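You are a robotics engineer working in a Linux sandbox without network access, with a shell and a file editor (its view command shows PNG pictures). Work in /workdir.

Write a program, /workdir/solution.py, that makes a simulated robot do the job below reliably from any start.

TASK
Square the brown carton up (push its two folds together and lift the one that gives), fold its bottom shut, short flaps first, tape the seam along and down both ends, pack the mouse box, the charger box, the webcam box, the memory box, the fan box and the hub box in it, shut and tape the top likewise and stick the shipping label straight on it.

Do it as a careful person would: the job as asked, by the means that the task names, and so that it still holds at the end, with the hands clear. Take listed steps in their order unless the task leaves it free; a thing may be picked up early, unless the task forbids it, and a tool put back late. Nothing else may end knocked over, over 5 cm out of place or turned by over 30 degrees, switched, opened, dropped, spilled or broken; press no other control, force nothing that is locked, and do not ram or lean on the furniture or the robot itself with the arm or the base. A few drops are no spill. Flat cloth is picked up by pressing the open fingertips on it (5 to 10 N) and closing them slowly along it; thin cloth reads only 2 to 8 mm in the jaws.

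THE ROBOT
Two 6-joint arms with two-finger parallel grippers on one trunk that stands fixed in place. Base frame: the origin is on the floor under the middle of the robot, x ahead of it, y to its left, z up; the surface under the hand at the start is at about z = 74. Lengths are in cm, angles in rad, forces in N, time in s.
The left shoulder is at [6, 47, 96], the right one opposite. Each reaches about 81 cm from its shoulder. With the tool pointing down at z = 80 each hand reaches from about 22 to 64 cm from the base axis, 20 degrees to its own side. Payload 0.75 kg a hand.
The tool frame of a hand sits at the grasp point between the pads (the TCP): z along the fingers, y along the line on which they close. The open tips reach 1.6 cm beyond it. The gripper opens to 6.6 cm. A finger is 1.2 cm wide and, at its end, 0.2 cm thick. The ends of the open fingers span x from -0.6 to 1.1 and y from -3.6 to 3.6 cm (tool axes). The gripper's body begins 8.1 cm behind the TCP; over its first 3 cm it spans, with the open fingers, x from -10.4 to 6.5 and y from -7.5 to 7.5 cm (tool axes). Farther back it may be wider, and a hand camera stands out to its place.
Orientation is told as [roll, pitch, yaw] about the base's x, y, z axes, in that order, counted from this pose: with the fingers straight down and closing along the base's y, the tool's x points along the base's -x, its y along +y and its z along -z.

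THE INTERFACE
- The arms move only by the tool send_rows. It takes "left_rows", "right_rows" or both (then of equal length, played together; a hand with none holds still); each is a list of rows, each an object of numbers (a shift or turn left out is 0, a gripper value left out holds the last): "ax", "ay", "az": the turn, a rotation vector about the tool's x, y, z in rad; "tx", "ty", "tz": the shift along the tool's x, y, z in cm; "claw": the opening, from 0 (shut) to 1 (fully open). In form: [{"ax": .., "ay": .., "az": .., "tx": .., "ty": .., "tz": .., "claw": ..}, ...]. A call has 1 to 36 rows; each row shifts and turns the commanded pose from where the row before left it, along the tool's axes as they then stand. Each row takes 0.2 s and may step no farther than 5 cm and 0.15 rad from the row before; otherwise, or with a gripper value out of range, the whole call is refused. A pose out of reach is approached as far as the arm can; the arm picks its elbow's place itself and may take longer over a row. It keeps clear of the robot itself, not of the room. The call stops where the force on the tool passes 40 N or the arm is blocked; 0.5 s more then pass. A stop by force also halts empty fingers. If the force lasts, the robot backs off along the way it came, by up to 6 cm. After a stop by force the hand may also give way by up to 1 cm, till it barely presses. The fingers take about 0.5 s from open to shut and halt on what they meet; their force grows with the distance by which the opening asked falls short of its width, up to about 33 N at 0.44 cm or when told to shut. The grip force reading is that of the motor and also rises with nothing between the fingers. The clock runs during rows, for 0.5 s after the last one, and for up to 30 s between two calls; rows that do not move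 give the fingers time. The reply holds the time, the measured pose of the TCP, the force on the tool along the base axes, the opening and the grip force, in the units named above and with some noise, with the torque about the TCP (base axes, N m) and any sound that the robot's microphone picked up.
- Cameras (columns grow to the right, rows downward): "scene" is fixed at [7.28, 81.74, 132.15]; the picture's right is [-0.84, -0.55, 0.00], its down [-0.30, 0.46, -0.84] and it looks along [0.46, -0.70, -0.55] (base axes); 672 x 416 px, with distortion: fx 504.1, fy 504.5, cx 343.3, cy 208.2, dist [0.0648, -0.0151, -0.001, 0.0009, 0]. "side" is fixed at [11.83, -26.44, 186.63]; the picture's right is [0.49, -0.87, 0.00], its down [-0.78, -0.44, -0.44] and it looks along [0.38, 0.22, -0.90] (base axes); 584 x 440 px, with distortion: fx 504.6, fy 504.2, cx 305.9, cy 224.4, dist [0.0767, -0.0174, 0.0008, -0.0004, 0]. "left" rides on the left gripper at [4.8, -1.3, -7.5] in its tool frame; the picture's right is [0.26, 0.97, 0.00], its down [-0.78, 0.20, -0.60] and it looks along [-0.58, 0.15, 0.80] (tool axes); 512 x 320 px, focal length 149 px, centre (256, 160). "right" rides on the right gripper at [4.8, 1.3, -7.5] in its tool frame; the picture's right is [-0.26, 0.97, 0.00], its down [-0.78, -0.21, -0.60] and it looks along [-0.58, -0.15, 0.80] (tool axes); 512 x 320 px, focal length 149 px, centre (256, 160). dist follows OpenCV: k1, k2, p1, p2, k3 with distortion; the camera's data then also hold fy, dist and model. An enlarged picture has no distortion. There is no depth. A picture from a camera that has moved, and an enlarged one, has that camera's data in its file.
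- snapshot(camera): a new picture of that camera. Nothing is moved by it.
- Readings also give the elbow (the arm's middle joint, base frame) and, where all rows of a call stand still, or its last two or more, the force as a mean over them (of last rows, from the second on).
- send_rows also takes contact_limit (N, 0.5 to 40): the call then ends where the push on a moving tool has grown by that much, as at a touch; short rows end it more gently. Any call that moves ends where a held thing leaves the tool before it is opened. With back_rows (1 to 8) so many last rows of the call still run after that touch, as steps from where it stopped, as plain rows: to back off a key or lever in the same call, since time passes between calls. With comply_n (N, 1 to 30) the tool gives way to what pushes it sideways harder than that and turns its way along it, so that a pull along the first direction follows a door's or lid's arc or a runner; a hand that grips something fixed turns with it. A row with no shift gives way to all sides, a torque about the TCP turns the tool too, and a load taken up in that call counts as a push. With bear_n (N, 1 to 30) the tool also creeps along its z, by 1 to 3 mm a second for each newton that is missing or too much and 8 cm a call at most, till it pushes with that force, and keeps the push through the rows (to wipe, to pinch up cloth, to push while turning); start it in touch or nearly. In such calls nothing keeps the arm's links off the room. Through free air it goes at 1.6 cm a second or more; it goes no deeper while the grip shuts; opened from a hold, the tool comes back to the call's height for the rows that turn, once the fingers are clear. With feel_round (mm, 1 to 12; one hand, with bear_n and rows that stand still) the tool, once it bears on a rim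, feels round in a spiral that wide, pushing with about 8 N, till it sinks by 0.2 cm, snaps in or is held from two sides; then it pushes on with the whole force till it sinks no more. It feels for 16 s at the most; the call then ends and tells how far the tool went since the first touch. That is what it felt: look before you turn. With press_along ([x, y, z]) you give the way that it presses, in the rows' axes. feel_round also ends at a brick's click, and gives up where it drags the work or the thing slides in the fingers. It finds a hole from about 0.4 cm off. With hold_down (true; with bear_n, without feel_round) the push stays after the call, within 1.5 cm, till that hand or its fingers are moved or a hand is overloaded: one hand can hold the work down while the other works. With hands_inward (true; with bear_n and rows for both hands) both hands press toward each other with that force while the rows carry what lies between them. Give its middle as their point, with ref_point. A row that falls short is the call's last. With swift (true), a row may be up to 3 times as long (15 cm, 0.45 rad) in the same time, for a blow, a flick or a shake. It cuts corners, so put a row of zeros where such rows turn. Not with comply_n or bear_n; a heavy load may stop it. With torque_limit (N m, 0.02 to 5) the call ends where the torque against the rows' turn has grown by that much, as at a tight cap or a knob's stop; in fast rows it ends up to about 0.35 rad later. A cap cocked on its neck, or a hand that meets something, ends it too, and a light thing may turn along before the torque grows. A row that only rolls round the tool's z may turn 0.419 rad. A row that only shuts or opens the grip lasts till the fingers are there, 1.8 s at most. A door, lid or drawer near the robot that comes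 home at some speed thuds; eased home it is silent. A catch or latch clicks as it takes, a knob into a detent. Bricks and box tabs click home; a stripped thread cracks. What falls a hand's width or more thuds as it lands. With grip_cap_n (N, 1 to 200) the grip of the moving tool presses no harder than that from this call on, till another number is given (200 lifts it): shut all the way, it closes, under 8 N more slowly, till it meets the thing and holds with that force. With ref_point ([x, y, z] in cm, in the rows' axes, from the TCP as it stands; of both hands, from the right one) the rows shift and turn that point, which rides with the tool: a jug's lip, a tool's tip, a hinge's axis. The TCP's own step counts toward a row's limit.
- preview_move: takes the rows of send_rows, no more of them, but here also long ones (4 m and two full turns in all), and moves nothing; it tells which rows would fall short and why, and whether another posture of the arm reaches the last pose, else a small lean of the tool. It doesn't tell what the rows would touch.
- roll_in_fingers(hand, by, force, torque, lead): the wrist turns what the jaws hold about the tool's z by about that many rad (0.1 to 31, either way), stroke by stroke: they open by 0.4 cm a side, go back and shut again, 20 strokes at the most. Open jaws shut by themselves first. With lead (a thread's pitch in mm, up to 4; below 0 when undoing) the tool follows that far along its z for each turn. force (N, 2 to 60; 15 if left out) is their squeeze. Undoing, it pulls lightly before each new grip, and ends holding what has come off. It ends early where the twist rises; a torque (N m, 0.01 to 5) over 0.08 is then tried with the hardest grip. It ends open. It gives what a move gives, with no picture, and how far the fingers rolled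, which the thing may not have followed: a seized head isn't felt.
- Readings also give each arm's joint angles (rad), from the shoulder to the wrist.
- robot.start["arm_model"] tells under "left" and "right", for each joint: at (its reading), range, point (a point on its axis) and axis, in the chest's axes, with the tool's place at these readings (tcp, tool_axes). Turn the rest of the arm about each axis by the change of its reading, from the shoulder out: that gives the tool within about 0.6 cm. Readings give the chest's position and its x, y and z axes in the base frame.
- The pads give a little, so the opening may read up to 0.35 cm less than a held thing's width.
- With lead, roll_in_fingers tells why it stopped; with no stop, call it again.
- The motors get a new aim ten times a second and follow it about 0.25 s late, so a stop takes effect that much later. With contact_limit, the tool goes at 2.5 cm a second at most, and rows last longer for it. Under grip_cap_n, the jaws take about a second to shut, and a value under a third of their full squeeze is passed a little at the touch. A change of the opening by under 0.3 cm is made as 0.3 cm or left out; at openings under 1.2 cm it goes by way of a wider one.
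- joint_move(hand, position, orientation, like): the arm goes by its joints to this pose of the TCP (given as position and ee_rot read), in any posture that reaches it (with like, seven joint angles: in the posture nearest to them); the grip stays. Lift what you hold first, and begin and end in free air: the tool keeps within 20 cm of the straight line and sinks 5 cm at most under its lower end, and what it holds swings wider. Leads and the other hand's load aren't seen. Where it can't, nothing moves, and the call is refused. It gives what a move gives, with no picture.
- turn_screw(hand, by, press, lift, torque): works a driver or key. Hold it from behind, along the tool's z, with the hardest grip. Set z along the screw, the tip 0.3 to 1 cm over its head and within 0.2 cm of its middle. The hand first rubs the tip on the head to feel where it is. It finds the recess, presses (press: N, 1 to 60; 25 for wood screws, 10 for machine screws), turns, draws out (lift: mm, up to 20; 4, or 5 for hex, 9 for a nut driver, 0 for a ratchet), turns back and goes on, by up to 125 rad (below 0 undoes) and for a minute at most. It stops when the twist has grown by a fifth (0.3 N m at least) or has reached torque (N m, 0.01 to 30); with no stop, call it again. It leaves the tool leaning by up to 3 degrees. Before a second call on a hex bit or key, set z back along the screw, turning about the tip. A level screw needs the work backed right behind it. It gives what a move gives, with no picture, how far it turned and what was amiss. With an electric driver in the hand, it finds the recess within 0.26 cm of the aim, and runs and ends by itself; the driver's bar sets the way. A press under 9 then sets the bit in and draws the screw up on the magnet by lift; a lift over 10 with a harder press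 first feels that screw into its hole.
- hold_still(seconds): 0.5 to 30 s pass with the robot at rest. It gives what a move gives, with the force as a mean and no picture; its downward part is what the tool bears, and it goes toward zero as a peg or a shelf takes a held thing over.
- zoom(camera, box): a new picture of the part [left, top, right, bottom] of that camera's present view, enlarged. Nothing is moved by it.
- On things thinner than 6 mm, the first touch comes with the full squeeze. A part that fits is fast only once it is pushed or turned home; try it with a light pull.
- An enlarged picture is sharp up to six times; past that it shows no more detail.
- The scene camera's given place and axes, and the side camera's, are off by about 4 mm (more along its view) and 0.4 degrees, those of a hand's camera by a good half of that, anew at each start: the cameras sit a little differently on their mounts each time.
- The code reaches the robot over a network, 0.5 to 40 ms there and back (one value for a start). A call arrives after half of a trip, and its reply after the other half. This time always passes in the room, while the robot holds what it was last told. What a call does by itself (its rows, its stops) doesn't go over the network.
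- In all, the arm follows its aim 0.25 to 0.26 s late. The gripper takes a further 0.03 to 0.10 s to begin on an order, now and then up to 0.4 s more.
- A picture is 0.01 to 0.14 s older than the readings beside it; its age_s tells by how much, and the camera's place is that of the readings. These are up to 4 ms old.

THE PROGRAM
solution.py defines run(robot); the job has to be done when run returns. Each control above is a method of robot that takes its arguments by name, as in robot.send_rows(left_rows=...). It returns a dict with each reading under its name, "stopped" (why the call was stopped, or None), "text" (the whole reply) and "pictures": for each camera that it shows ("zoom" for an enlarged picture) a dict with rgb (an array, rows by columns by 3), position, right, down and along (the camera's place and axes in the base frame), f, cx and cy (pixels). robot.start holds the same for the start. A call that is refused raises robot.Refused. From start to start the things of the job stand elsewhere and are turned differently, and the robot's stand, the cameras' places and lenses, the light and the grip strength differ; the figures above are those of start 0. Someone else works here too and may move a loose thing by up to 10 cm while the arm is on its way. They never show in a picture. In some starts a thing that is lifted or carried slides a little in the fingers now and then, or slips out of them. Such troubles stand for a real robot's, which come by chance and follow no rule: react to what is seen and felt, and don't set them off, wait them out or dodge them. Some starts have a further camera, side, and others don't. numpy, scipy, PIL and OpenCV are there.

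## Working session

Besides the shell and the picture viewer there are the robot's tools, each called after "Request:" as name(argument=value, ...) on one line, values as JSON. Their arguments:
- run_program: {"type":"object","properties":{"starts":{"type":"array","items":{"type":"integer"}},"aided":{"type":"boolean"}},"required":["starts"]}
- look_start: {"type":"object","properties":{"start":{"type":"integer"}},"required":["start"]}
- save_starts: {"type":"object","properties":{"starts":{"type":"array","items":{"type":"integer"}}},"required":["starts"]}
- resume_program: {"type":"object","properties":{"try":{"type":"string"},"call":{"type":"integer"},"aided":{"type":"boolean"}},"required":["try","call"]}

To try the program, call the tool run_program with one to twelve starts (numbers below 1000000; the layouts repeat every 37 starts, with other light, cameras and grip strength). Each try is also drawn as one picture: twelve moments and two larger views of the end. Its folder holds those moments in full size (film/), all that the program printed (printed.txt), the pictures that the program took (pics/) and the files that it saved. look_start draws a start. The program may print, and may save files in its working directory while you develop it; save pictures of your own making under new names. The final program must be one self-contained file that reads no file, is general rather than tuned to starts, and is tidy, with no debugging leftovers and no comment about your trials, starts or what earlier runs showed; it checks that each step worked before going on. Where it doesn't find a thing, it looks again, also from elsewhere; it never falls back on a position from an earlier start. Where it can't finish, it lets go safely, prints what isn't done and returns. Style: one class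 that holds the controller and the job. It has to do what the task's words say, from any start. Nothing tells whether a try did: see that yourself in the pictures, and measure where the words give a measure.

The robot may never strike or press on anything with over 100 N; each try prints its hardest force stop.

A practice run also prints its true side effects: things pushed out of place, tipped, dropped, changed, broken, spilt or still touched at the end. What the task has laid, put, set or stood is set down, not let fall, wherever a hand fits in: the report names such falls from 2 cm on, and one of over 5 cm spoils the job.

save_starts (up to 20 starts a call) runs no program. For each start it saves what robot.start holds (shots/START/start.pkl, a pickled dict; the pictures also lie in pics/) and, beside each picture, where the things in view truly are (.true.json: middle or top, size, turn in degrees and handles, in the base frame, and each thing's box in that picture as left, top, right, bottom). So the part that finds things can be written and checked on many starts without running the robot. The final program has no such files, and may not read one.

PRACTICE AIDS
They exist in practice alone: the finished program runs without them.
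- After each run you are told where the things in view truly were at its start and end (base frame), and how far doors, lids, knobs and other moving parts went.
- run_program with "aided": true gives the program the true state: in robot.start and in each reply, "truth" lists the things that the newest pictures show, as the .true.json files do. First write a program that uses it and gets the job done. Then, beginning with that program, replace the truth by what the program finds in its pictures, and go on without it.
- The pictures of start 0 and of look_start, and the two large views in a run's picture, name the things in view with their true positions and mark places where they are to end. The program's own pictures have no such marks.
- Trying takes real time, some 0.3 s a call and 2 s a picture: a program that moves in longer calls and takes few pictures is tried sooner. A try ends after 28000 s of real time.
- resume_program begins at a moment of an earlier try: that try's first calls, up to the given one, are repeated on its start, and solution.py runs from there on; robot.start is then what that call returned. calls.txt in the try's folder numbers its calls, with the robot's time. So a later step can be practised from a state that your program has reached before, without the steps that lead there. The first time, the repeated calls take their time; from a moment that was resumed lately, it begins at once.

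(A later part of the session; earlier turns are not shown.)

Request:
run_program(starts=[24,25,26,27,28,31,32,34,35,14], aided=true)

```text
start 24: the program ran to its end; ended at 1549 s after 1006 calls; force stops 0; side effects: none; picture: runs/092_start24/film.png
truly, at the start (base frame, cm): brown carton middle [43.0, 11.5, 74.2], turned -75.0 degrees; mouse box middle [39.5, 38.6, 75.9], turned -145.0 degrees; brown carton inside top [38.6, 10.4, 82.3], turned -75.0 degrees; charger box middle [58.6, 39.7, 75.7], turned 105.0 degrees; webcam box middle [53.5, 31.7, 76.3], turned -97.0 degrees; memory box middle [58.7, 53.3, 75.0], turned -113.0 degrees; fan box middle [33.8, 50.3, 75.2], turned 13.0 degrees; hub box middle [44.3, 51.2, 75.2], turned -122.0 degrees; shipping label middle [51.9, -41.0, 81.5], turned -76.0 degrees; brown carton front bottom flap middle [34.1, 9.2, 74.2], turned to 0.0 degrees (shut 90.0, open 0.0); brown carton back bottom flap middle [38.1, -6.2, 75.1], turned to 0.0 degrees (shut 90.0, open 0.0); brown carton left bottom flap middle [33.7, 12.2, 74.8], turned to 0.0 degrees (shut 90.0, open 0.0); brown carton right bottom flap middle [39.3, -9.1, 74.5], turned to -0.0 degrees (shut 90.0, open 0.0); brown carton back wall middle [47.0, -3.9, 75.1], turned to 178.0 degrees (shut 90.0, open 0.0); brown carton left wall middle [42.2, 14.4, 74.8], turned to 2.0 degrees (shut 90.0, open 0.0); brown carton right wall middle [47.7, -6.9, 74.5], turned to 2.0 degrees (shut 90.0, open 0.0)
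truly, at the end (base frame, cm): brown carton middle [36.8, -12.9, 79.2], turned 177.0 degrees; mouse box middle [37.1, -7.6, 76.2], turned -3.0 degrees; charger box middle [37.0, -7.2, 79.8], turned 177.0 degrees; webcam box middle [37.6, 0.4, 77.0], turned 87.0 degrees; memory box middle [30.7, -5.9, 75.7], turned -3.0 degrees; fan box middle [44.0, -8.6, 75.9], turned 177.0 degrees; hub box middle [43.0, -1.7, 75.9], turned 180.0 degrees; shipping label middle [37.2, -8.8, 84.5], turned -93.0 degrees; label feeder middle [54.4, -40.4, 77.7], turned -76.0 degrees
truly, parts that move: brown carton front bottom flap turns from 90 (shut) to 0 (open) degrees: 0 at the start, -1.4 to 90.3 on the way, 90 at the end; brown carton back bottom flap turns from 90 (shut) to 0 (open) degrees: 0 at the start, -2.8 to 90.3 on the way, 90 at the end; brown carton left bottom flap turns from 90 (shut) to 0 (open) degrees: 0 at the start, 0 to 142.2 on the way, 89.7 at the end; brown carton right bottom flap turns from 90 (shut) to 0 (open) degrees: -0 at the start, -0 to 142.1 on the way, 89.7 at the end; brown carton back wall turns from 90 (shut) to 0 (open) degrees: 178 at the start, 45 to 178 on the way, 90.5 at the end; brown carton left wall turns from 90 (shut) to 0 (open) degrees: 2 at the start, 2 to 99.7 on the way, 89.5 at the end; brown carton right wall turns from 90 (shut) to 0 (open) degrees: 2 at the start, 2 to 135 on the way, 89.5 at the end; brown carton left top flap turns from 90 (shut) to 0 (open) degrees: 0 at the start, 0 to 146.1 on the way, 90 at the end
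Trouble: the tape does not run all along the seam and down both ends
Trouble: the tape does not run all along the seam and down both ends
Trouble: the tape does not run all along the seam and down both ends
Trouble: the arm stopped short (stopped in row 3 (left hand): the held thing left the tool; the commanded pose is now the measured one)

start 25: the program ran to its end; ended at 1249 s after 812 calls; force stops 2, the hardest at 40 N; side effects: none; picture: runs/092_start25/film.png
truly, at the start (base frame, cm): brown carton middle [47.7, -1.1, 74.2], turned -126.0 degrees; mouse box middle [32.9, 21.8, 75.9], turned -117.0 degrees; brown carton inside top [44.1, 1.6, 82.3], turned -126.0 degrees; charger box middle [50.4, 19.6, 75.7], turned 179.0 degrees; webcam box middle [43.9, 42.6, 76.3], turned 122.0 degrees; memory box middle [49.4, 32.9, 75.0], turned 66.0 degrees; fan box middle [31.1, 32.1, 75.2], turned 94.0 degrees; hub box middle [68.3, 30.4, 75.2], turned 167.0 degrees; shipping label middle [59.0, -46.9, 81.5], turned -102.0 degrees; brown carton back bottom flap middle [30.9, -8.5, 75.1], turned to 0.0 degrees (shut 90.0, open 0.0); brown carton back wall middle [38.2, -14.0, 75.1], turned to 178.0 degrees (shut 90.0, open 0.0); brown carton right bottom flap middle [29.4, -11.2, 74.5], turned to -0.0 degrees (shut 90.0, open 0.0); brown carton back top flap middle [45.6, -19.4, 75.1], turned to 0.0 degrees (shut 90.0, open 0.0); brown carton front bottom flap middle [40.4, 4.3, 74.2], turned to 0.0 degrees (shut 90.0, open 0.0); brown carton left bottom flap middle [42.5, 6.5, 74.8], turned to 0.0 degrees (shut 90.0, open 0.0); brown carton left wall middle [49.5, 1.3, 74.8], turned to 2.0 degrees (shut 90.0, open 0.0)
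truly, at the end (base frame, cm): brown carton middle [38.3, -13.7, 79.2], turned 179.0 degrees; mouse box middle [38.3, -8.5, 76.2], turned -1.0 degrees; brown carton inside top [38.4, -5.6, 74.8], turned 179.0 degrees; charger box middle [38.5, -8.1, 79.8], turned -1.0 degrees; webcam box middle [38.5, -0.7, 77.0], turned -89.0 degrees; memory box middle [31.8, -7.0, 75.7], turned 179.0 degrees; fan box middle [44.9, -9.6, 75.9], turned 179.0 degrees; hub box middle [44.0, -2.4, 75.9], turned 176.0 degrees; shipping label middle [38.3, -9.4, 84.5], turned -90.0 degrees; red tape gun middle [47.8, -30.2, 76.9], turned 4.0 degrees; label feeder middle [61.5, -47.4, 77.7], turned -102.0 degrees
truly, parts that move: brown carton back bottom flap turns from 90 (shut) to 0 (open) degrees: 0 at the start, -2.5 to 90.3 on the way, 90 at the end; brown carton back wall turns from 90 (shut) to 0 (open) degrees: 178 at the start, 45 to 178 on the way, 90.3 at the end; brown carton right bottom flap turns from 90 (shut) to 0 (open) degrees: -0 at the start, -0 to 141.9 on the way, 89.7 at the end; brown carton back top flap turns from 90 (shut) to 0 (open) degrees: 0 at the start, -151.1 to 90.3 on the way, 90.2 at the end; brown carton front bottom flap turns from 90 (shut) to 0 (open) degrees: 0 at the start, -1.3 to 90.3 on the way, 90 at the end; brown carton left bottom flap turns from 90 (shut) to 0 (open) degrees: 0 at the start, 0 to 141 on the way, 89.7 at the end; brown carton left wall turns from 90 (shut) to 0 (open) degrees: 2 at the start, 2 to 100.1 on the way, 89.7 at the end; brown carton left top flap turns from 90 (shut) to 0 (open) degrees: 0 at the start, 0 to 145 on the way, 89.9 at the end
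Trouble: the arm stopped short (stopped in row 7 (right hand): the force on the tool passed its limit at 40 N (the readings are from after the stop); the commanded pose is now the measured one)
Trouble: the arm stopped short (stopped in row 7 (right hand): the force on the tool passed its limit at 40 N (the readings are from after the stop); the commanded pose is now the measured one)

start 26: the program ran to its end; ended at 1137 s after 761 calls; force stops 0; side effects: none; picture: runs/092_start26/film.png
truly, at the start (base frame, cm): brown carton middle [48.0, 8.0, 74.2], turned -90.0 degrees; mouse box middle [39.6, 31.2, 75.9], turned 97.0 degrees; brown carton inside top [43.5, 8.0, 82.3], turned -90.0 degrees; charger box middle [41.8, 43.3, 75.7], turned -13.0 degrees; webcam box middle [55.9, 46.7, 76.3], turned 176.0 degrees; memory box middle [52.3, 27.0, 75.0], turned 103.0 degrees; fan box middle [62.3, 28.8, 75.2], turned 166.0 degrees; hub box middle [70.2, 32.9, 75.2], turned 1.0 degrees; shipping label middle [58.5, -42.5, 81.5], turned -90.0 degrees; brown carton back bottom flap middle [38.9, -8.0, 75.1], turned to 0.0 degrees (shut 90.0, open 0.0); brown carton back wall middle [48.0, -8.0, 75.1], turned to 178.0 degrees (shut 90.0, open 0.0); brown carton front bottom flap middle [38.9, 8.0, 74.2], turned to 0.0 degrees (shut 90.0, open 0.0); brown carton left bottom flap middle [39.3, 11.0, 74.8], turned to 0.0 degrees (shut 90.0, open 0.0); brown carton left wall middle [48.0, 11.0, 74.8], turned to 2.0 degrees (shut 90.0, open 0.0); brown carton back top flap middle [57.1, -8.0, 75.1], turned to 0.0 degrees (shut 90.0, open 0.0); brown carton front top flap middle [57.1, 8.0, 74.2], turned to 0.0 degrees (shut 90.0, open 0.0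)
truly, at the end (base frame, cm): brown carton middle [37.5, -13.1, 79.2], turned 179.0 degrees; mouse box middle [37.7, -7.9, 76.2], turned 179.0 degrees; brown carton inside top [37.7, -4.9, 74.8], turned 179.0 degrees; charger box middle [37.8, -7.2, 79.8], turned -2.0 degrees; webcam box middle [37.9, 0.2, 77.0], turned 89.0 degrees; memory box middle [31.2, -6.4, 75.7], turned 178.0 degrees; fan box middle [44.7, -8.5, 75.9], turned 178.0 degrees; hub box middle [43.7, -1.5, 75.9], turned -3.0 degrees; shipping label middle [38.0, -8.7, 84.6], turned -92.0 degrees
truly, parts that move: brown carton back bottom flap turns from 90 (shut) to 0 (open) degrees: 0 at the start, -2.9 to 90.3 on the way, 90 at the end; brown carton back wall turns from 90 (shut) to 0 (open) degrees: 178 at the start, 45 to 178 on the way, 89.7 at the end; brown carton front bottom flap turns from 90 (shut) to 0 (open) degrees: 0 at the start, -1 to 90.3 on the way, 90 at the end; brown carton left bottom flap turns from 90 (shut) to 0 (open) degrees: 0 at the start, 0 to 142.6 on the way, 89.7 at the end; brown carton left wall turns from 90 (shut) to 0 (open) degrees: 2 at the start, 2 to 100.5 on the way, 90.3 at the end; brown carton back top flap turns from 90 (shut) to 0 (open) degrees: 0 at the start, -152.9 to 89.7 on the way, 88.6 at the end; brown carton front top flap turns from 90 (shut) to 0 (open) degrees: 0 at the start, -155 to 90.3 on the way, 88.3 at the end; brown carton left top flap turns from 90 (shut) to 0 (open) degrees: 0 at the start, 0 to 143.1 on the way, 89.6 at the end

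start 27: the program ran to its end; ended at 1019 s after 622 calls; force stops 4, the hardest at 46 N; side effects: parcel left is still touched; parcel right is still touched; picture: runs/092_start27/film.png
truly, at the start (base frame, cm): mouse box middle [43.1, 37.3, 75.9], turned -93.0 degrees; brown carton inside top [43.8, 14.4, 82.3], turned -78.0 degrees; charger box middle [50.4, 46.7, 75.7], turned 59.0 degrees; webcam box middle [46.0, 56.5, 76.3], turned 66.0 degrees; memory box middle [67.8, 45.5, 75.0], turned 128.0 degrees; fan box middle [59.8, 35.7, 75.2], turned 112.0 degrees; hub box middle [65.3, 21.3, 75.2], turned -141.0 degrees; shipping label middle [54.1, -37.0, 81.5], turned -103.0 degrees; brown carton back bottom flap middle [42.7, -2.3, 75.1], turned to 0.0 degrees (shut 90.0, open 0.0); brown carton front bottom flap middle [39.3, 13.4, 74.2], turned to 0.0 degrees (shut 90.0, open 0.0); brown carton right bottom flap middle [43.8, -5.1, 74.5], turned to -0.0 degrees (shut 90.0, open 0.0); brown carton left bottom flap middle [39.0, 16.4, 74.8], turned to 0.0 degrees (shut 90.0, open 0.0); brown carton back wall middle [51.6, -0.3, 75.1], turned to 178.0 degrees (shut 90.0, open 0.0); brown carton right wall middle [52.3, -3.2, 74.5], turned to 2.0 degrees (shut 90.0, open 0.0); brown carton left wall middle [47.5, 18.3, 74.8], turned to 2.0 degrees (shut 90.0, open 0.0); brown carton back top flap middle [60.6, 1.7, 75.1], turned to 0.0 degrees (shut 90.0, open 0.0)
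truly, at the end (base frame, cm): brown carton middle [28.3, -43.5, 87.5], turned 0.0 degrees; mouse box middle [43.1, 37.3, 75.9], turned -93.0 degrees; brown carton inside top [26.9, -35.4, 91.8], turned 0.0 degrees; charger box middle [50.4, 46.7, 75.7], turned 59.0 degrees; webcam box middle [45.9, 56.5, 76.3], turned 66.0 degrees; memory box middle [54.9, 62.8, 75.0], turned 120.0 degrees; fan box middle [59.8, 35.7, 75.2], turned 112.0 degrees; hub box middle [56.8, 55.5, 75.2], turned -60.0 degrees; shipping label middle [54.1, -37.0, 81.5], turned -103.0 degrees; brown carton right wall middle [38.7, -35.4, 91.1], turned to 91.8 degrees (shut 90.0, open 0.0); brown carton right bottom flap middle [33.4, -35.5, 94.2], turned to 89.7 degrees (shut 90.0, open 0.0); brown carton back bottom flap middle [26.2, -31.3, 92.4], turned to 88.4 degrees (shut 90.0, open 0.0); brown carton back wall middle [27.9, -27.1, 87.5], turned to 88.2 degrees (shut 90.0, open 0.0); brown carton front bottom flap middle [26.7, -39.5, 92.4], turned to 89.4 degrees (shut 90.0, open 0.0); brown carton right top flap middle [41.6, -35.3, 82.8], turned to -1.4 degrees (shut 90.0, open 0.0); brown carton back top flap middle [30.8, -27.0, 78.8], turned to -0.4 degrees (shut 90.0, open 0.0)
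truly, parts that move: brown carton back bottom flap turns from 90 (shut) to 0 (open) degrees: 0 at the start, -3.2 to 90.3 on the way, 88.4 at the end; brown carton front bottom flap turns from 90 (shut) to 0 (open) degrees: 0 at the start, -1.2 to 90.3 on the way, 89.4 at the end; brown carton right bottom flap turns from 90 (shut) to 0 (open) degrees: -0 at the start, -0 to 141.6 on the way, 89.7 at the end; brown carton left bottom flap turns from 90 (shut) to 0 (open) degrees: 0 at the start, 0 to 142.5 on the way, 89.7 at the end; brown carton back wall turns from 90 (shut) to 0 (open) degrees: 178 at the start, 45 to 178 on the way, 88.2 at the end; brown carton right wall turns from 90 (shut) to 0 (open) degrees: 2 at the start, 2 to 135 on the way, 91.8 at the end; brown carton left wall turns from 90 (shut) to 0 (open) degrees: 2 at the start, 2 to 98.7 on the way, 89.1 at the end; brown carton back top flap turns from 90 (shut) to 0 (open) degrees: 0 at the start, -2.1 to 0.2 on the way, -0.4 at the end
Trouble: a pose is out of reach
Trouble: the carton is not to be seen
Trouble: the hand finds no place to look from
Trouble: the arm stopped short (stopped in row 12 (right hand): the force on the tool passed its limit at 43 N (the readings are from after the stop); the commanded pose is now the measured one)
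Trouble: the arm stopped short (stopped in row 12 (right hand): the force on the tool passed its limit at 44 N (the readings are from after the stop); the commanded pose is now the measured one)
Trouble: the arm stopped short (stopped in row 12 (right hand): the force on the tool passed its limit at 44 N (the readings are from after the stop); the commanded pose is now the measured one)
Trouble: the arm stopped short (stopped in row 12 (right hand): the force on the tool passed its limit at 46 N (the readings are from after the stop); the commanded pose is now the measured one)
Not done: shut and tape the bottom; turn the carton over; spread its long flaps; pack the hub box; pack the fan box; pack the memory box; pack the webcam box; pack the mouse box; pack the charger box; fold the short top flaps; push the carton to the tape gun; shut and tape the top; peel the label off; lay it on the carton; press it down; take the hands away

start 28: the program ran to its end; ended at 1187 s after 786 calls; force stops 0; side effects: none; picture: runs/092_start28/film.png
truly, at the start (base frame, cm): brown carton middle [47.4, 8.8, 74.2], turned -98.0 degrees; mouse box middle [40.0, 28.1, 75.9], turned -119.0 degrees; brown carton inside top [42.9, 9.4, 82.3], turned -98.0 degrees; charger box middle [29.3, 25.0, 75.7], turned 173.0 degrees; webcam box middle [64.3, 20.5, 76.3], turned 125.0 degrees; memory box middle [31.8, 48.2, 75.0], turned -36.0 degrees; fan box middle [64.6, 10.6, 75.2], turned 151.0 degrees; hub box middle [54.6, 27.8, 75.2], turned -88.0 degrees; shipping label middle [63.7, -44.0, 81.5], turned -117.0 degrees; brown carton back bottom flap middle [36.1, -5.8, 75.1], turned to 0.0 degrees (shut 90.0, open 0.0); brown carton right bottom flap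 middle [36.1, -8.9, 74.5], turned to -0.0 degrees (shut 90.0, open 0.0); brown carton front bottom flap middle [38.3, 10.0, 74.2], turned to 0.0 degrees (shut 90.0, open 0.0); brown carton back wall middle [45.2, -7.1, 75.1], turned to 178.0 degrees (shut 90.0, open 0.0); brown carton left bottom flap middle [39.1, 12.9, 74.8], turned to 0.0 degrees (shut 90.0, open 0.0); brown carton left wall middle [47.8, 11.8, 74.8], turned to 2.0 degrees (shut 90.0, open 0.0); brown carton back top flap middle [54.2, -8.3, 75.1], turned to 0.0 degrees (shut 90.0, open 0.0)
truly, at the end (base frame, cm): brown carton middle [37.0, -13.3, 79.2], turned 179.0 degrees; mouse box middle [37.0, -8.2, 76.2], turned -1.0 degrees; brown carton inside top [37.2, -5.1, 74.8], turned 179.0 degrees; charger box middle [37.1, -7.7, 79.8], turned 178.0 degrees; webcam box middle [37.5, -0.3, 77.0], turned -93.0 degrees; memory box middle [30.7, -6.6, 75.7], turned -1.0 degrees; fan box middle [43.9, -9.5, 75.9], turned -92.0 degrees; hub box middle [42.9, -1.9, 75.9], turned -5.0 degrees; shipping label middle [37.4, -9.4, 84.5], turned -92.0 degrees; red tape gun middle [42.0, -27.3, 76.9], turned 0.0 degrees
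truly, parts that move: brown carton back bottom flap turns from 90 (shut) to 0 (open) degrees: 0 at the start, -3.5 to 90.3 on the way, 90 at the end; brown carton right bottom flap turns from 90 (shut) to 0 (open) degrees: -0 at the start, -0 to 142 on the way, 89.7 at the end; brown carton front bottom flap turns from 90 (shut) to 0 (open) degrees: 0 at the start, -0.7 to 90.3 on the way, 90 at the end; brown carton back wall turns from 90 (shut) to 0 (open) degrees: 178 at the start, 45 to 178 on the way, 89.8 at the end; brown carton left bottom flap turns from 90 (shut) to 0 (open) degrees: 0 at the start, 0 to 143.5 on the way, 89.7 at the end; brown carton left wall turns from 90 (shut) to 0 (open) degrees: 2 at the start, 2 to 95.9 on the way, 90.2 at the end; brown carton back top flap turns from 90 (shut) to 0 (open) degrees: 0 at the start, -150.4 to 90.3 on the way, 90.2 at the end; brown carton left top flap turns from 90 (shut) to 0 (open) degrees: 0 at the start, 0 to 145 on the way, 89.9 at the end

start 31: the program ran to its end; ended at 1153 s after 757 calls; force stops 0; side effects: none; picture: runs/092_start31/film.png
truly, at the start (base frame, cm): brown carton middle [38.7, 2.1, 74.2], turned -83.0 degrees; mouse box middle [32.7, 25.1, 75.9], turned 75.0 degrees; brown carton inside top [34.3, 1.5, 82.3], turned -83.0 degrees; charger box middle [37.8, 40.5, 75.7], turned 50.0 degrees; webcam box middle [59.0, 5.0, 76.3], turned 77.0 degrees; memory box middle [54.7, 32.7, 75.0], turned 18.0 degrees; fan box middle [43.7, 26.1, 75.2], turned -59.0 degrees; hub box middle [68.9, 28.3, 75.2], turned 31.0 degrees; shipping label middle [47.4, -51.8, 81.5], turned -118.0 degrees; brown carton back bottom flap middle [31.6, -14.9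, 75.1], turned to 0.0 degrees (shut 90.0, open 0.0); brown carton front bottom flap middle [29.6, 1.0, 74.2], turned to 0.0 degrees (shut 90.0, open 0.0); brown carton left bottom flap middle [29.6, 4.0, 74.8], turned to 0.0 degrees (shut 90.0, open 0.0); brown carton back wall middle [40.7, -13.8, 75.1], turned to 178.0 degrees (shut 90.0, open 0.0); brown carton left top flap middle [47.0, 6.2, 74.8], turned to 0.0 degrees (shut 90.0, open 0.0); brown carton left wall middle [38.3, 5.1, 74.8], turned to 2.0 degrees (shut 90.0, open 0.0); brown carton front top flap middle [47.8, 3.2, 74.2], turned to 0.0 degrees (shut 90.0, open 0.0)
truly, at the end (base frame, cm): brown carton middle [37.4, -12.8, 79.2], turned 179.0 degrees; mouse box middle [37.3, -7.5, 76.2], turned 179.0 degrees; brown carton inside top [37.5, -4.7, 74.8], turned 179.0 degrees; charger box middle [37.5, -7.1, 79.8], turned 179.0 degrees; webcam box middle [37.7, 0.5, 77.0], turned -92.0 degrees; memory box middle [31.2, -5.9, 75.7], turned 180.0 degrees; fan box middle [44.5, -8.7, 75.9], turned -91.0 degrees; hub box middle [43.0, -1.3, 75.9], turned 176.0 degrees; shipping label middle [37.8, -8.7, 84.5], turned -90.0 degrees; label feeder middle [49.7, -53.0, 77.7], turned -118.0 degrees; red tape gun middle [44.9, -34.1, 76.9], turned -4.0 degrees
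truly, parts that move: brown carton back bottom flap turns from 90 (shut) to 0 (open) degrees: 0 at the start, -3.3 to 90.3 on the way, 90 at the end; brown carton front bottom flap turns from 90 (shut) to 0 (open) degrees: 0 at the start, -0.9 to 90.3 on the way, 90 at the end; brown carton left bottom flap turns from 90 (shut) to 0 (open) degrees: 0 at the start, 0 to 143.2 on the way, 89.7 at the end; brown carton back wall turns from 90 (shut) to 0 (open) degrees: 178 at the start, 45 to 178 on the way, 90.4 at the end; brown carton left top flap turns from 90 (shut) to 0 (open) degrees: 0 at the start, 0 to 146 on the way, 89.9 at the end; brown carton left wall turns from 90 (shut) to 0 (open) degrees: 2 at the start, 2 to 98.5 on the way, 89.7 at the end; brown carton front top flap turns from 90 (shut) to 0 (open) degrees: 0 at the start, -151.2 to 90.3 on the way, 90.2 at the end; brown carton back top flap turns from 90 (shut) to 0 (open) degrees: 0 at the start, -152.4 to 90.3 on the way, 90.2 at the end
Trouble: a pose is out of reach

start 32: the program ran to its end; ended at 1479 s after 961 calls; force stops 0; side effects: none; picture: runs/092_start32/film.png
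truly, at the start (base frame, cm): brown carton middle [48.0, 13.0, 74.2], turned -90.0 degrees; mouse box middle [39.2, 36.4, 75.9], turned -58.0 degrees; brown carton inside top [43.5, 13.0, 82.3], turned -90.0 degrees; charger box middle [69.1, 36.7, 75.7], turned 52.0 degrees; webcam box middle [66.1, 10.4, 76.3], turned -180.0 degrees; memory box middle [58.6, 48.7, 75.0], turned -139.0 degrees; fan box middle [50.9, 37.2, 75.2], turned 28.0 degrees; hub box middle [72.0, 44.9, 75.2], turned 85.0 degrees; shipping label middle [58.5, -37.5, 81.5], turned -90.0 degrees; brown carton back bottom flap middle [38.9, -3.0, 75.1], turned to 0.0 degrees (shut 90.0, open 0.0); brown carton right bottom flap middle [39.3, -6.0, 74.5], turned to -0.0 degrees (shut 90.0, open 0.0); brown carton back wall middle [48.0, -3.0, 75.1], turned to 178.0 degrees (shut 90.0, open 0.0); brown carton front bottom flap middle [38.9, 13.0, 74.2], turned to 0.0 degrees (shut 90.0, open 0.0); brown carton left bottom flap middle [39.3, 16.0, 74.8], turned to 0.0 degrees (shut 90.0, open 0.0); brown carton back top flap middle [57.1, -3.0, 75.1], turned to 0.0 degrees (shut 90.0, open 0.0); brown carton left wall middle [48.0, 16.0, 74.8], turned to 2.0 degrees (shut 90.0, open 0.0)
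truly, at the end (base frame, cm): brown carton middle [37.8, -13.5, 79.2], turned 180.0 degrees; mouse box middle [37.6, -8.3, 76.2], turned 0.0 degrees; charger box middle [37.8, -7.7, 79.8], turned 179.0 degrees; webcam box middle [38.1, -0.3, 77.0], turned 91.0 degrees; memory box middle [31.3, -6.9, 75.7], turned 0.0 degrees; fan box middle [44.5, -9.2, 75.9], turned 88.0 degrees; hub box middle [43.7, -2.3, 75.9], turned 177.0 degrees; shipping label middle [37.9, -9.4, 84.5], turned -90.0 degrees
truly, parts that move: brown carton back bottom flap turns from 90 (shut) to 0 (open) degrees: 0 at the start, -3.2 to 90.3 on the way, 90 at the end; brown carton right bottom flap turns from 90 (shut) to 0 (open) degrees: -0 at the start, -0 to 142.2 on the way, 89.7 at the end; brown carton back wall turns from 90 (shut) to 0 (open) degrees: 178 at the start, 45 to 178 on the way, 90.2 at the end; brown carton front bottom flap turns from 90 (shut) to 0 (open) degrees: 0 at the start, -0.7 to 90.3 on the way, 90 at the end; brown carton left bottom flap turns from 90 (shut) to 0 (open) degrees: 0 at the start, 0 to 142.4 on the way, 89.7 at the end; brown carton back top flap turns from 90 (shut) to 0 (open) degrees: 0 at the start, -153.6 to 90.3 on the way, 90.2 at the end; brown carton left wall turns from 90 (shut) to 0 (open) degrees: 2 at the start, 2 to 98.3 on the way, 89.8 at the end; brown carton left top flap turns from 90 (shut) to 0 (open) degrees: 0 at the start, 0 to 143.8 on the way, 89.9 at the end
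Trouble: the tape does not run all along the seam and down both ends
Trouble: the tape does not run all along the seam and down both ends

start 34: the program ran to its end; ended at 1146 s after 761 calls; force stops 0; side effects: none; picture: runs/092_start34/film.png
truly, at the start (base frame, cm): brown carton middle [43.0, 13.0, 74.2], turned -90.0 degrees; mouse box middle [45.8, 31.6, 75.9], turned 117.0 degrees; brown carton inside top [38.5, 13.0, 82.3], turned -90.0 degrees; charger box middle [64.3, 48.5, 75.7], turned 137.0 degrees; webcam box middle [57.3, 34.5, 76.3], turned -94.0 degrees; memory box middle [34.5, 37.6, 75.0], turned 113.0 degrees; fan box middle [66.4, 32.4, 75.2], turned -76.0 degrees; hub box middle [52.4, 48.4, 75.2], turned -117.0 degrees; shipping label middle [53.5, -37.5, 81.5], turned -90.0 degrees; brown carton back bottom flap middle [33.9, -3.0, 75.1], turned to 0.0 degrees (shut 90.0, open 0.0); brown carton back wall middle [43.0, -3.0, 75.1], turned to 178.0 degrees (shut 90.0, open 0.0); brown carton front bottom flap middle [33.9, 13.0, 74.2], turned to 0.0 degrees (shut 90.0, open 0.0); brown carton left bottom flap middle [34.3, 16.0, 74.8], turned to 0.0 degrees (shut 90.0, open 0.0); brown carton left wall middle [43.0, 16.0, 74.8], turned to 2.0 degrees (shut 90.0, open 0.0); brown carton back top flap middle [52.1, -3.0, 75.1], turned to 0.0 degrees (shut 90.0, open 0.0); red tape gun middle [44.9, -22.5, 76.9], turned 0.0 degrees
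truly, at the end (base frame, cm): brown carton middle [37.8, -13.2, 79.2], turned 179.0 degrees; mouse box middle [37.7, -8.1, 76.2], turned 179.0 degrees; brown carton inside top [38.0, -5.0, 74.8], turned 179.0 degrees; charger box middle [37.8, -7.4, 79.8], turned 179.0 degrees; webcam box middle [38.3, -0.1, 77.0], turned 91.0 degrees; memory box middle [31.5, -6.5, 75.7], turned 177.0 degrees; fan box middle [44.5, -9.1, 75.9], turned 87.0 degrees; hub box middle [43.9, -1.7, 75.9], turned -3.0 degrees; shipping label middle [38.0, -9.2, 84.5], turned -91.0 degrees; label feeder middle [56.1, -37.5, 77.7], turned -90.0 degrees
truly, parts that move: brown carton back bottom flap turns from 90 (shut) to 0 (open) degrees: 0 at the start, -2.8 to 90.3 on the way, 90 at the end; brown carton back wall turns from 90 (shut) to 0 (open) degrees: 178 at the start, 45 to 178 on the way, 90.2 at the end; brown carton front bottom flap turns from 90 (shut) to 0 (open) degrees: 0 at the start, -0.1 to 90.3 on the way, 90 at the end; brown carton left bottom flap turns from 90 (shut) to 0 (open) degrees: 0 at the start, 0 to 141.8 on the way, 89.7 at the end; brown carton left wall turns from 90 (shut) to 0 (open) degrees: 2 at the start, 2 to 99.5 on the way, 89.8 at the end; brown carton back top flap turns from 90 (shut) to 0 (open) degrees: 0 at the start, -153.5 to 90.3 on the way, 90.2 at the end; brown carton left top flap turns from 90 (shut) to 0 (open) degrees: 0 at the start, 0 to 146.1 on the way, 89.9 at the end; brown carton front top flap turns from 90 (shut) to 0 (open) degrees: 0 at the start, -150.5 to 90.3 on the way, 90.2 at the end

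start 35: the program ran to its end; ended at 1151 s after 758 calls; force stops 0; side effects: none; picture: runs/092_start35/film.png
truly, at the start (base frame, cm): brown carton middle [37.7, 14.5, 74.2], turned -68.0 degrees; mouse box middle [32.7, 34.0, 75.9], turned 49.0 degrees; brown carton inside top [33.6, 12.8, 82.3], turned -68.0 degrees; charger box middle [34.7, 50.3, 75.7], turned -103.0 degrees; webcam box middle [56.1, 37.3, 76.3], turned 147.0 degrees; memory box middle [46.5, 42.2, 75.0], turned 18.0 degrees; fan box middle [61.0, 11.8, 75.2], turned 82.0 degrees; hub box middle [67.7, 37.1, 75.2], turned 104.0 degrees; shipping label middle [54.6, -40.7, 81.5], turned -92.0 degrees; brown carton back bottom flap middle [35.3, -3.7, 75.1], turned to 0.0 degrees (shut 90.0, open 0.0); brown carton front bottom flap middle [29.3, 11.1, 74.2], turned to 0.0 degrees (shut 90.0, open 0.0); brown carton left bottom flap middle [28.5, 14.0, 74.8], turned to 0.0 degrees (shut 90.0, open 0.0); brown carton right bottom flap middle [36.8, -6.4, 74.5], turned to -0.0 degrees (shut 90.0, open 0.0); brown carton back wall middle [43.7, -0.3, 75.1], turned to 178.0 degrees (shut 90.0, open 0.0); brown carton left wall middle [36.6, 17.3, 74.8], turned to 2.0 degrees (shut 90.0, open 0.0); brown carton right wall middle [44.9, -3.1, 74.5], turned to 2.0 degrees (shut 90.0, open 0.0)
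truly, at the end (base frame, cm): brown carton middle [37.5, -13.2, 79.2], turned 179.0 degrees; mouse box middle [37.5, -8.2, 76.2], turned -180.0 degrees; brown carton inside top [37.6, -5.0, 74.8], turned 179.0 degrees; charger box middle [37.6, -7.9, 79.8], turned -1.0 degrees; webcam box middle [37.9, -0.1, 77.0], turned -89.0 degrees; memory box middle [31.1, -6.3, 75.7], turned -180.0 degrees; fan box middle [44.5, -8.9, 75.9], turned 0.0 degrees; hub box middle [43.4, -1.7, 75.9], turned 177.0 degrees; shipping label middle [37.6, -9.2, 84.5], turned -91.0 degrees; label feeder middle [57.2, -40.8, 77.7], turned -92.0 degrees
truly, parts that move: brown carton back bottom flap turns from 90 (shut) to 0 (open) degrees: 0 at the start, -3.4 to 90.3 on the way, 90 at the end; brown carton front bottom flap turns from 90 (shut) to 0 (open) degrees: 0 at the start, -1 to 90.3 on the way, 90 at the end; brown carton left bottom flap turns from 90 (shut) to 0 (open) degrees: 0 at the start, 0 to 143.1 on the way, 89.7 at the end; brown carton right bottom flap turns from 90 (shut) to 0 (open) degrees: -0 at the start, -0 to 141.5 on the way, 89.7 at the end; brown carton back wall turns from 90 (shut) to 0 (open) degrees: 178 at the start, 45 to 178 on the way, 90.4 at the end; brown carton left wall turns from 90 (shut) to 0 (open) degrees: 2 at the start, 2 to 100.3 on the way, 89.6 at the end; brown carton right wall turns from 90 (shut) to 0 (open) degrees: 2 at the start, 2 to 135 on the way, 89.6 at the end; brown carton left top flap turns from 90 (shut) to 0 (open) degrees: 0 at the start, 0 to 145.9 on the way, 89.9 at the end

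start 14: the program ran to its end; ended at 1019 s after 626 calls; force stops 0; side effects: none; picture: runs/092_start14/film.png
truly, at the start (base frame, cm): brown carton middle [47.0, 4.5, 74.2], turned -83.0 degrees; mouse box middle [38.3, 47.8, 75.9], turned 64.0 degrees; brown carton inside top [42.6, 4.0, 82.3], turned -83.0 degrees; charger box middle [60.6, 35.9, 75.7], turned -113.0 degrees; webcam box middle [57.0, 26.3, 76.3], turned -121.0 degrees; memory box middle [46.4, 36.6, 75.0], turned 88.0 degrees; fan box middle [43.7, 20.8, 75.2], turned -85.0 degrees; hub box middle [35.7, 27.0, 75.2], turned -25.0 degrees; shipping label middle [59.3, -50.2, 81.5], turned -117.0 degrees; brown carton back bottom flap middle [39.8, -12.5, 75.1], turned to 0.0 degrees (shut 90.0, open 0.0); brown carton front bottom flap middle [37.9, 3.4, 74.2], turned to 0.0 degrees (shut 90.0, open 0.0); brown carton left bottom flap middle [38.0, 6.5, 74.8], turned to 0.0 degrees (shut 90.0, open 0.0); brown carton back wall middle [48.8, -11.4, 75.1], turned to 178.0 degrees (shut 90.0, open 0.0); brown carton left wall middle [46.7, 7.5, 74.8], turned to 2.0 degrees (shut 90.0, open 0.0); brown carton left top flap middle [55.4, 8.4, 74.8], turned to 0.0 degrees (shut 90.0, open 0.0); brown carton back top flap middle [57.9, -10.4, 75.1], turned to 0.0 degrees (shut 90.0, open 0.0)
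truly, at the end (base frame, cm): brown carton middle [38.7, -11.5, 87.1], turned 3.0 degrees; mouse box middle [38.3, 47.8, 75.9], turned 64.0 degrees; brown carton inside top [38.4, -3.3, 91.6], turned 3.0 degrees; charger box middle [60.6, 35.9, 75.7], turned -113.0 degrees; webcam box middle [50.7, 46.7, 76.3], turned 30.0 degrees; memory box middle [46.4, 36.6, 75.0], turned 88.0 degrees; fan box middle [58.1, 54.2, 75.2], turned -60.0 degrees; hub box middle [47.6, 54.2, 75.2], turned -60.0 degrees; shipping label middle [59.3, -50.2, 81.5], turned -117.0 degrees; red tape gun middle [43.7, -31.4, 76.9], turned -7.0 degrees; label feeder middle [61.6, -51.4, 77.7], turned -117.0 degrees
truly, parts that move: brown carton back bottom flap turns from 90 (shut) to 0 (open) degrees: 0 at the start, -3 to 90.3 on the way, 90.3 at the end; brown carton front bottom flap turns from 90 (shut) to 0 (open) degrees: 0 at the start, -0.6 to 90.3 on the way, 90.2 at the end; brown carton left bottom flap turns from 90 (shut) to 0 (open) degrees: 0 at the start, 0 to 142.6 on the way, 90 at the end; brown carton back wall turns from 90 (shut) to 0 (open) degrees: 178 at the start, 45 to 178 on the way, 90.5 at the end; brown carton left wall turns from 90 (shut) to 0 (open) degrees: 2 at the start, 2 to 97.9 on the way, 89.5 at the end; brown carton left top flap turns from 90 (shut) to 0 (open) degrees: 0 at the start, 0 to 0 on the way, 0 at the end; brown carton back top flap turns from 90 (shut) to 0 (open) degrees: 0 at the start, -2.5 to 1.4 on the way, 1.3 at the end; brown carton front top flap turns from 90 (shut) to 0 (open) degrees: 0 at the start, 0 to 4.3 on the way, 0.3 at the end
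Trouble: the tape does not run all along the seam and down both ends
Trouble: the tape does not run all along the seam and down both ends
Trouble: the tape does not run all along the seam and down both ends
Trouble: the tape does not run all along the seam and down both ends
Not done: shut and tape the bottom; turn the carton over; spread its long flaps; pack the hub box; pack the fan box; pack the memory box; pack the webcam box; pack the mouse box; pack the charger box; fold the short top flaps; push the carton to the tape gun; shut and tape the top; peel the label off; lay it on the carton; press it down; take the hands away
```

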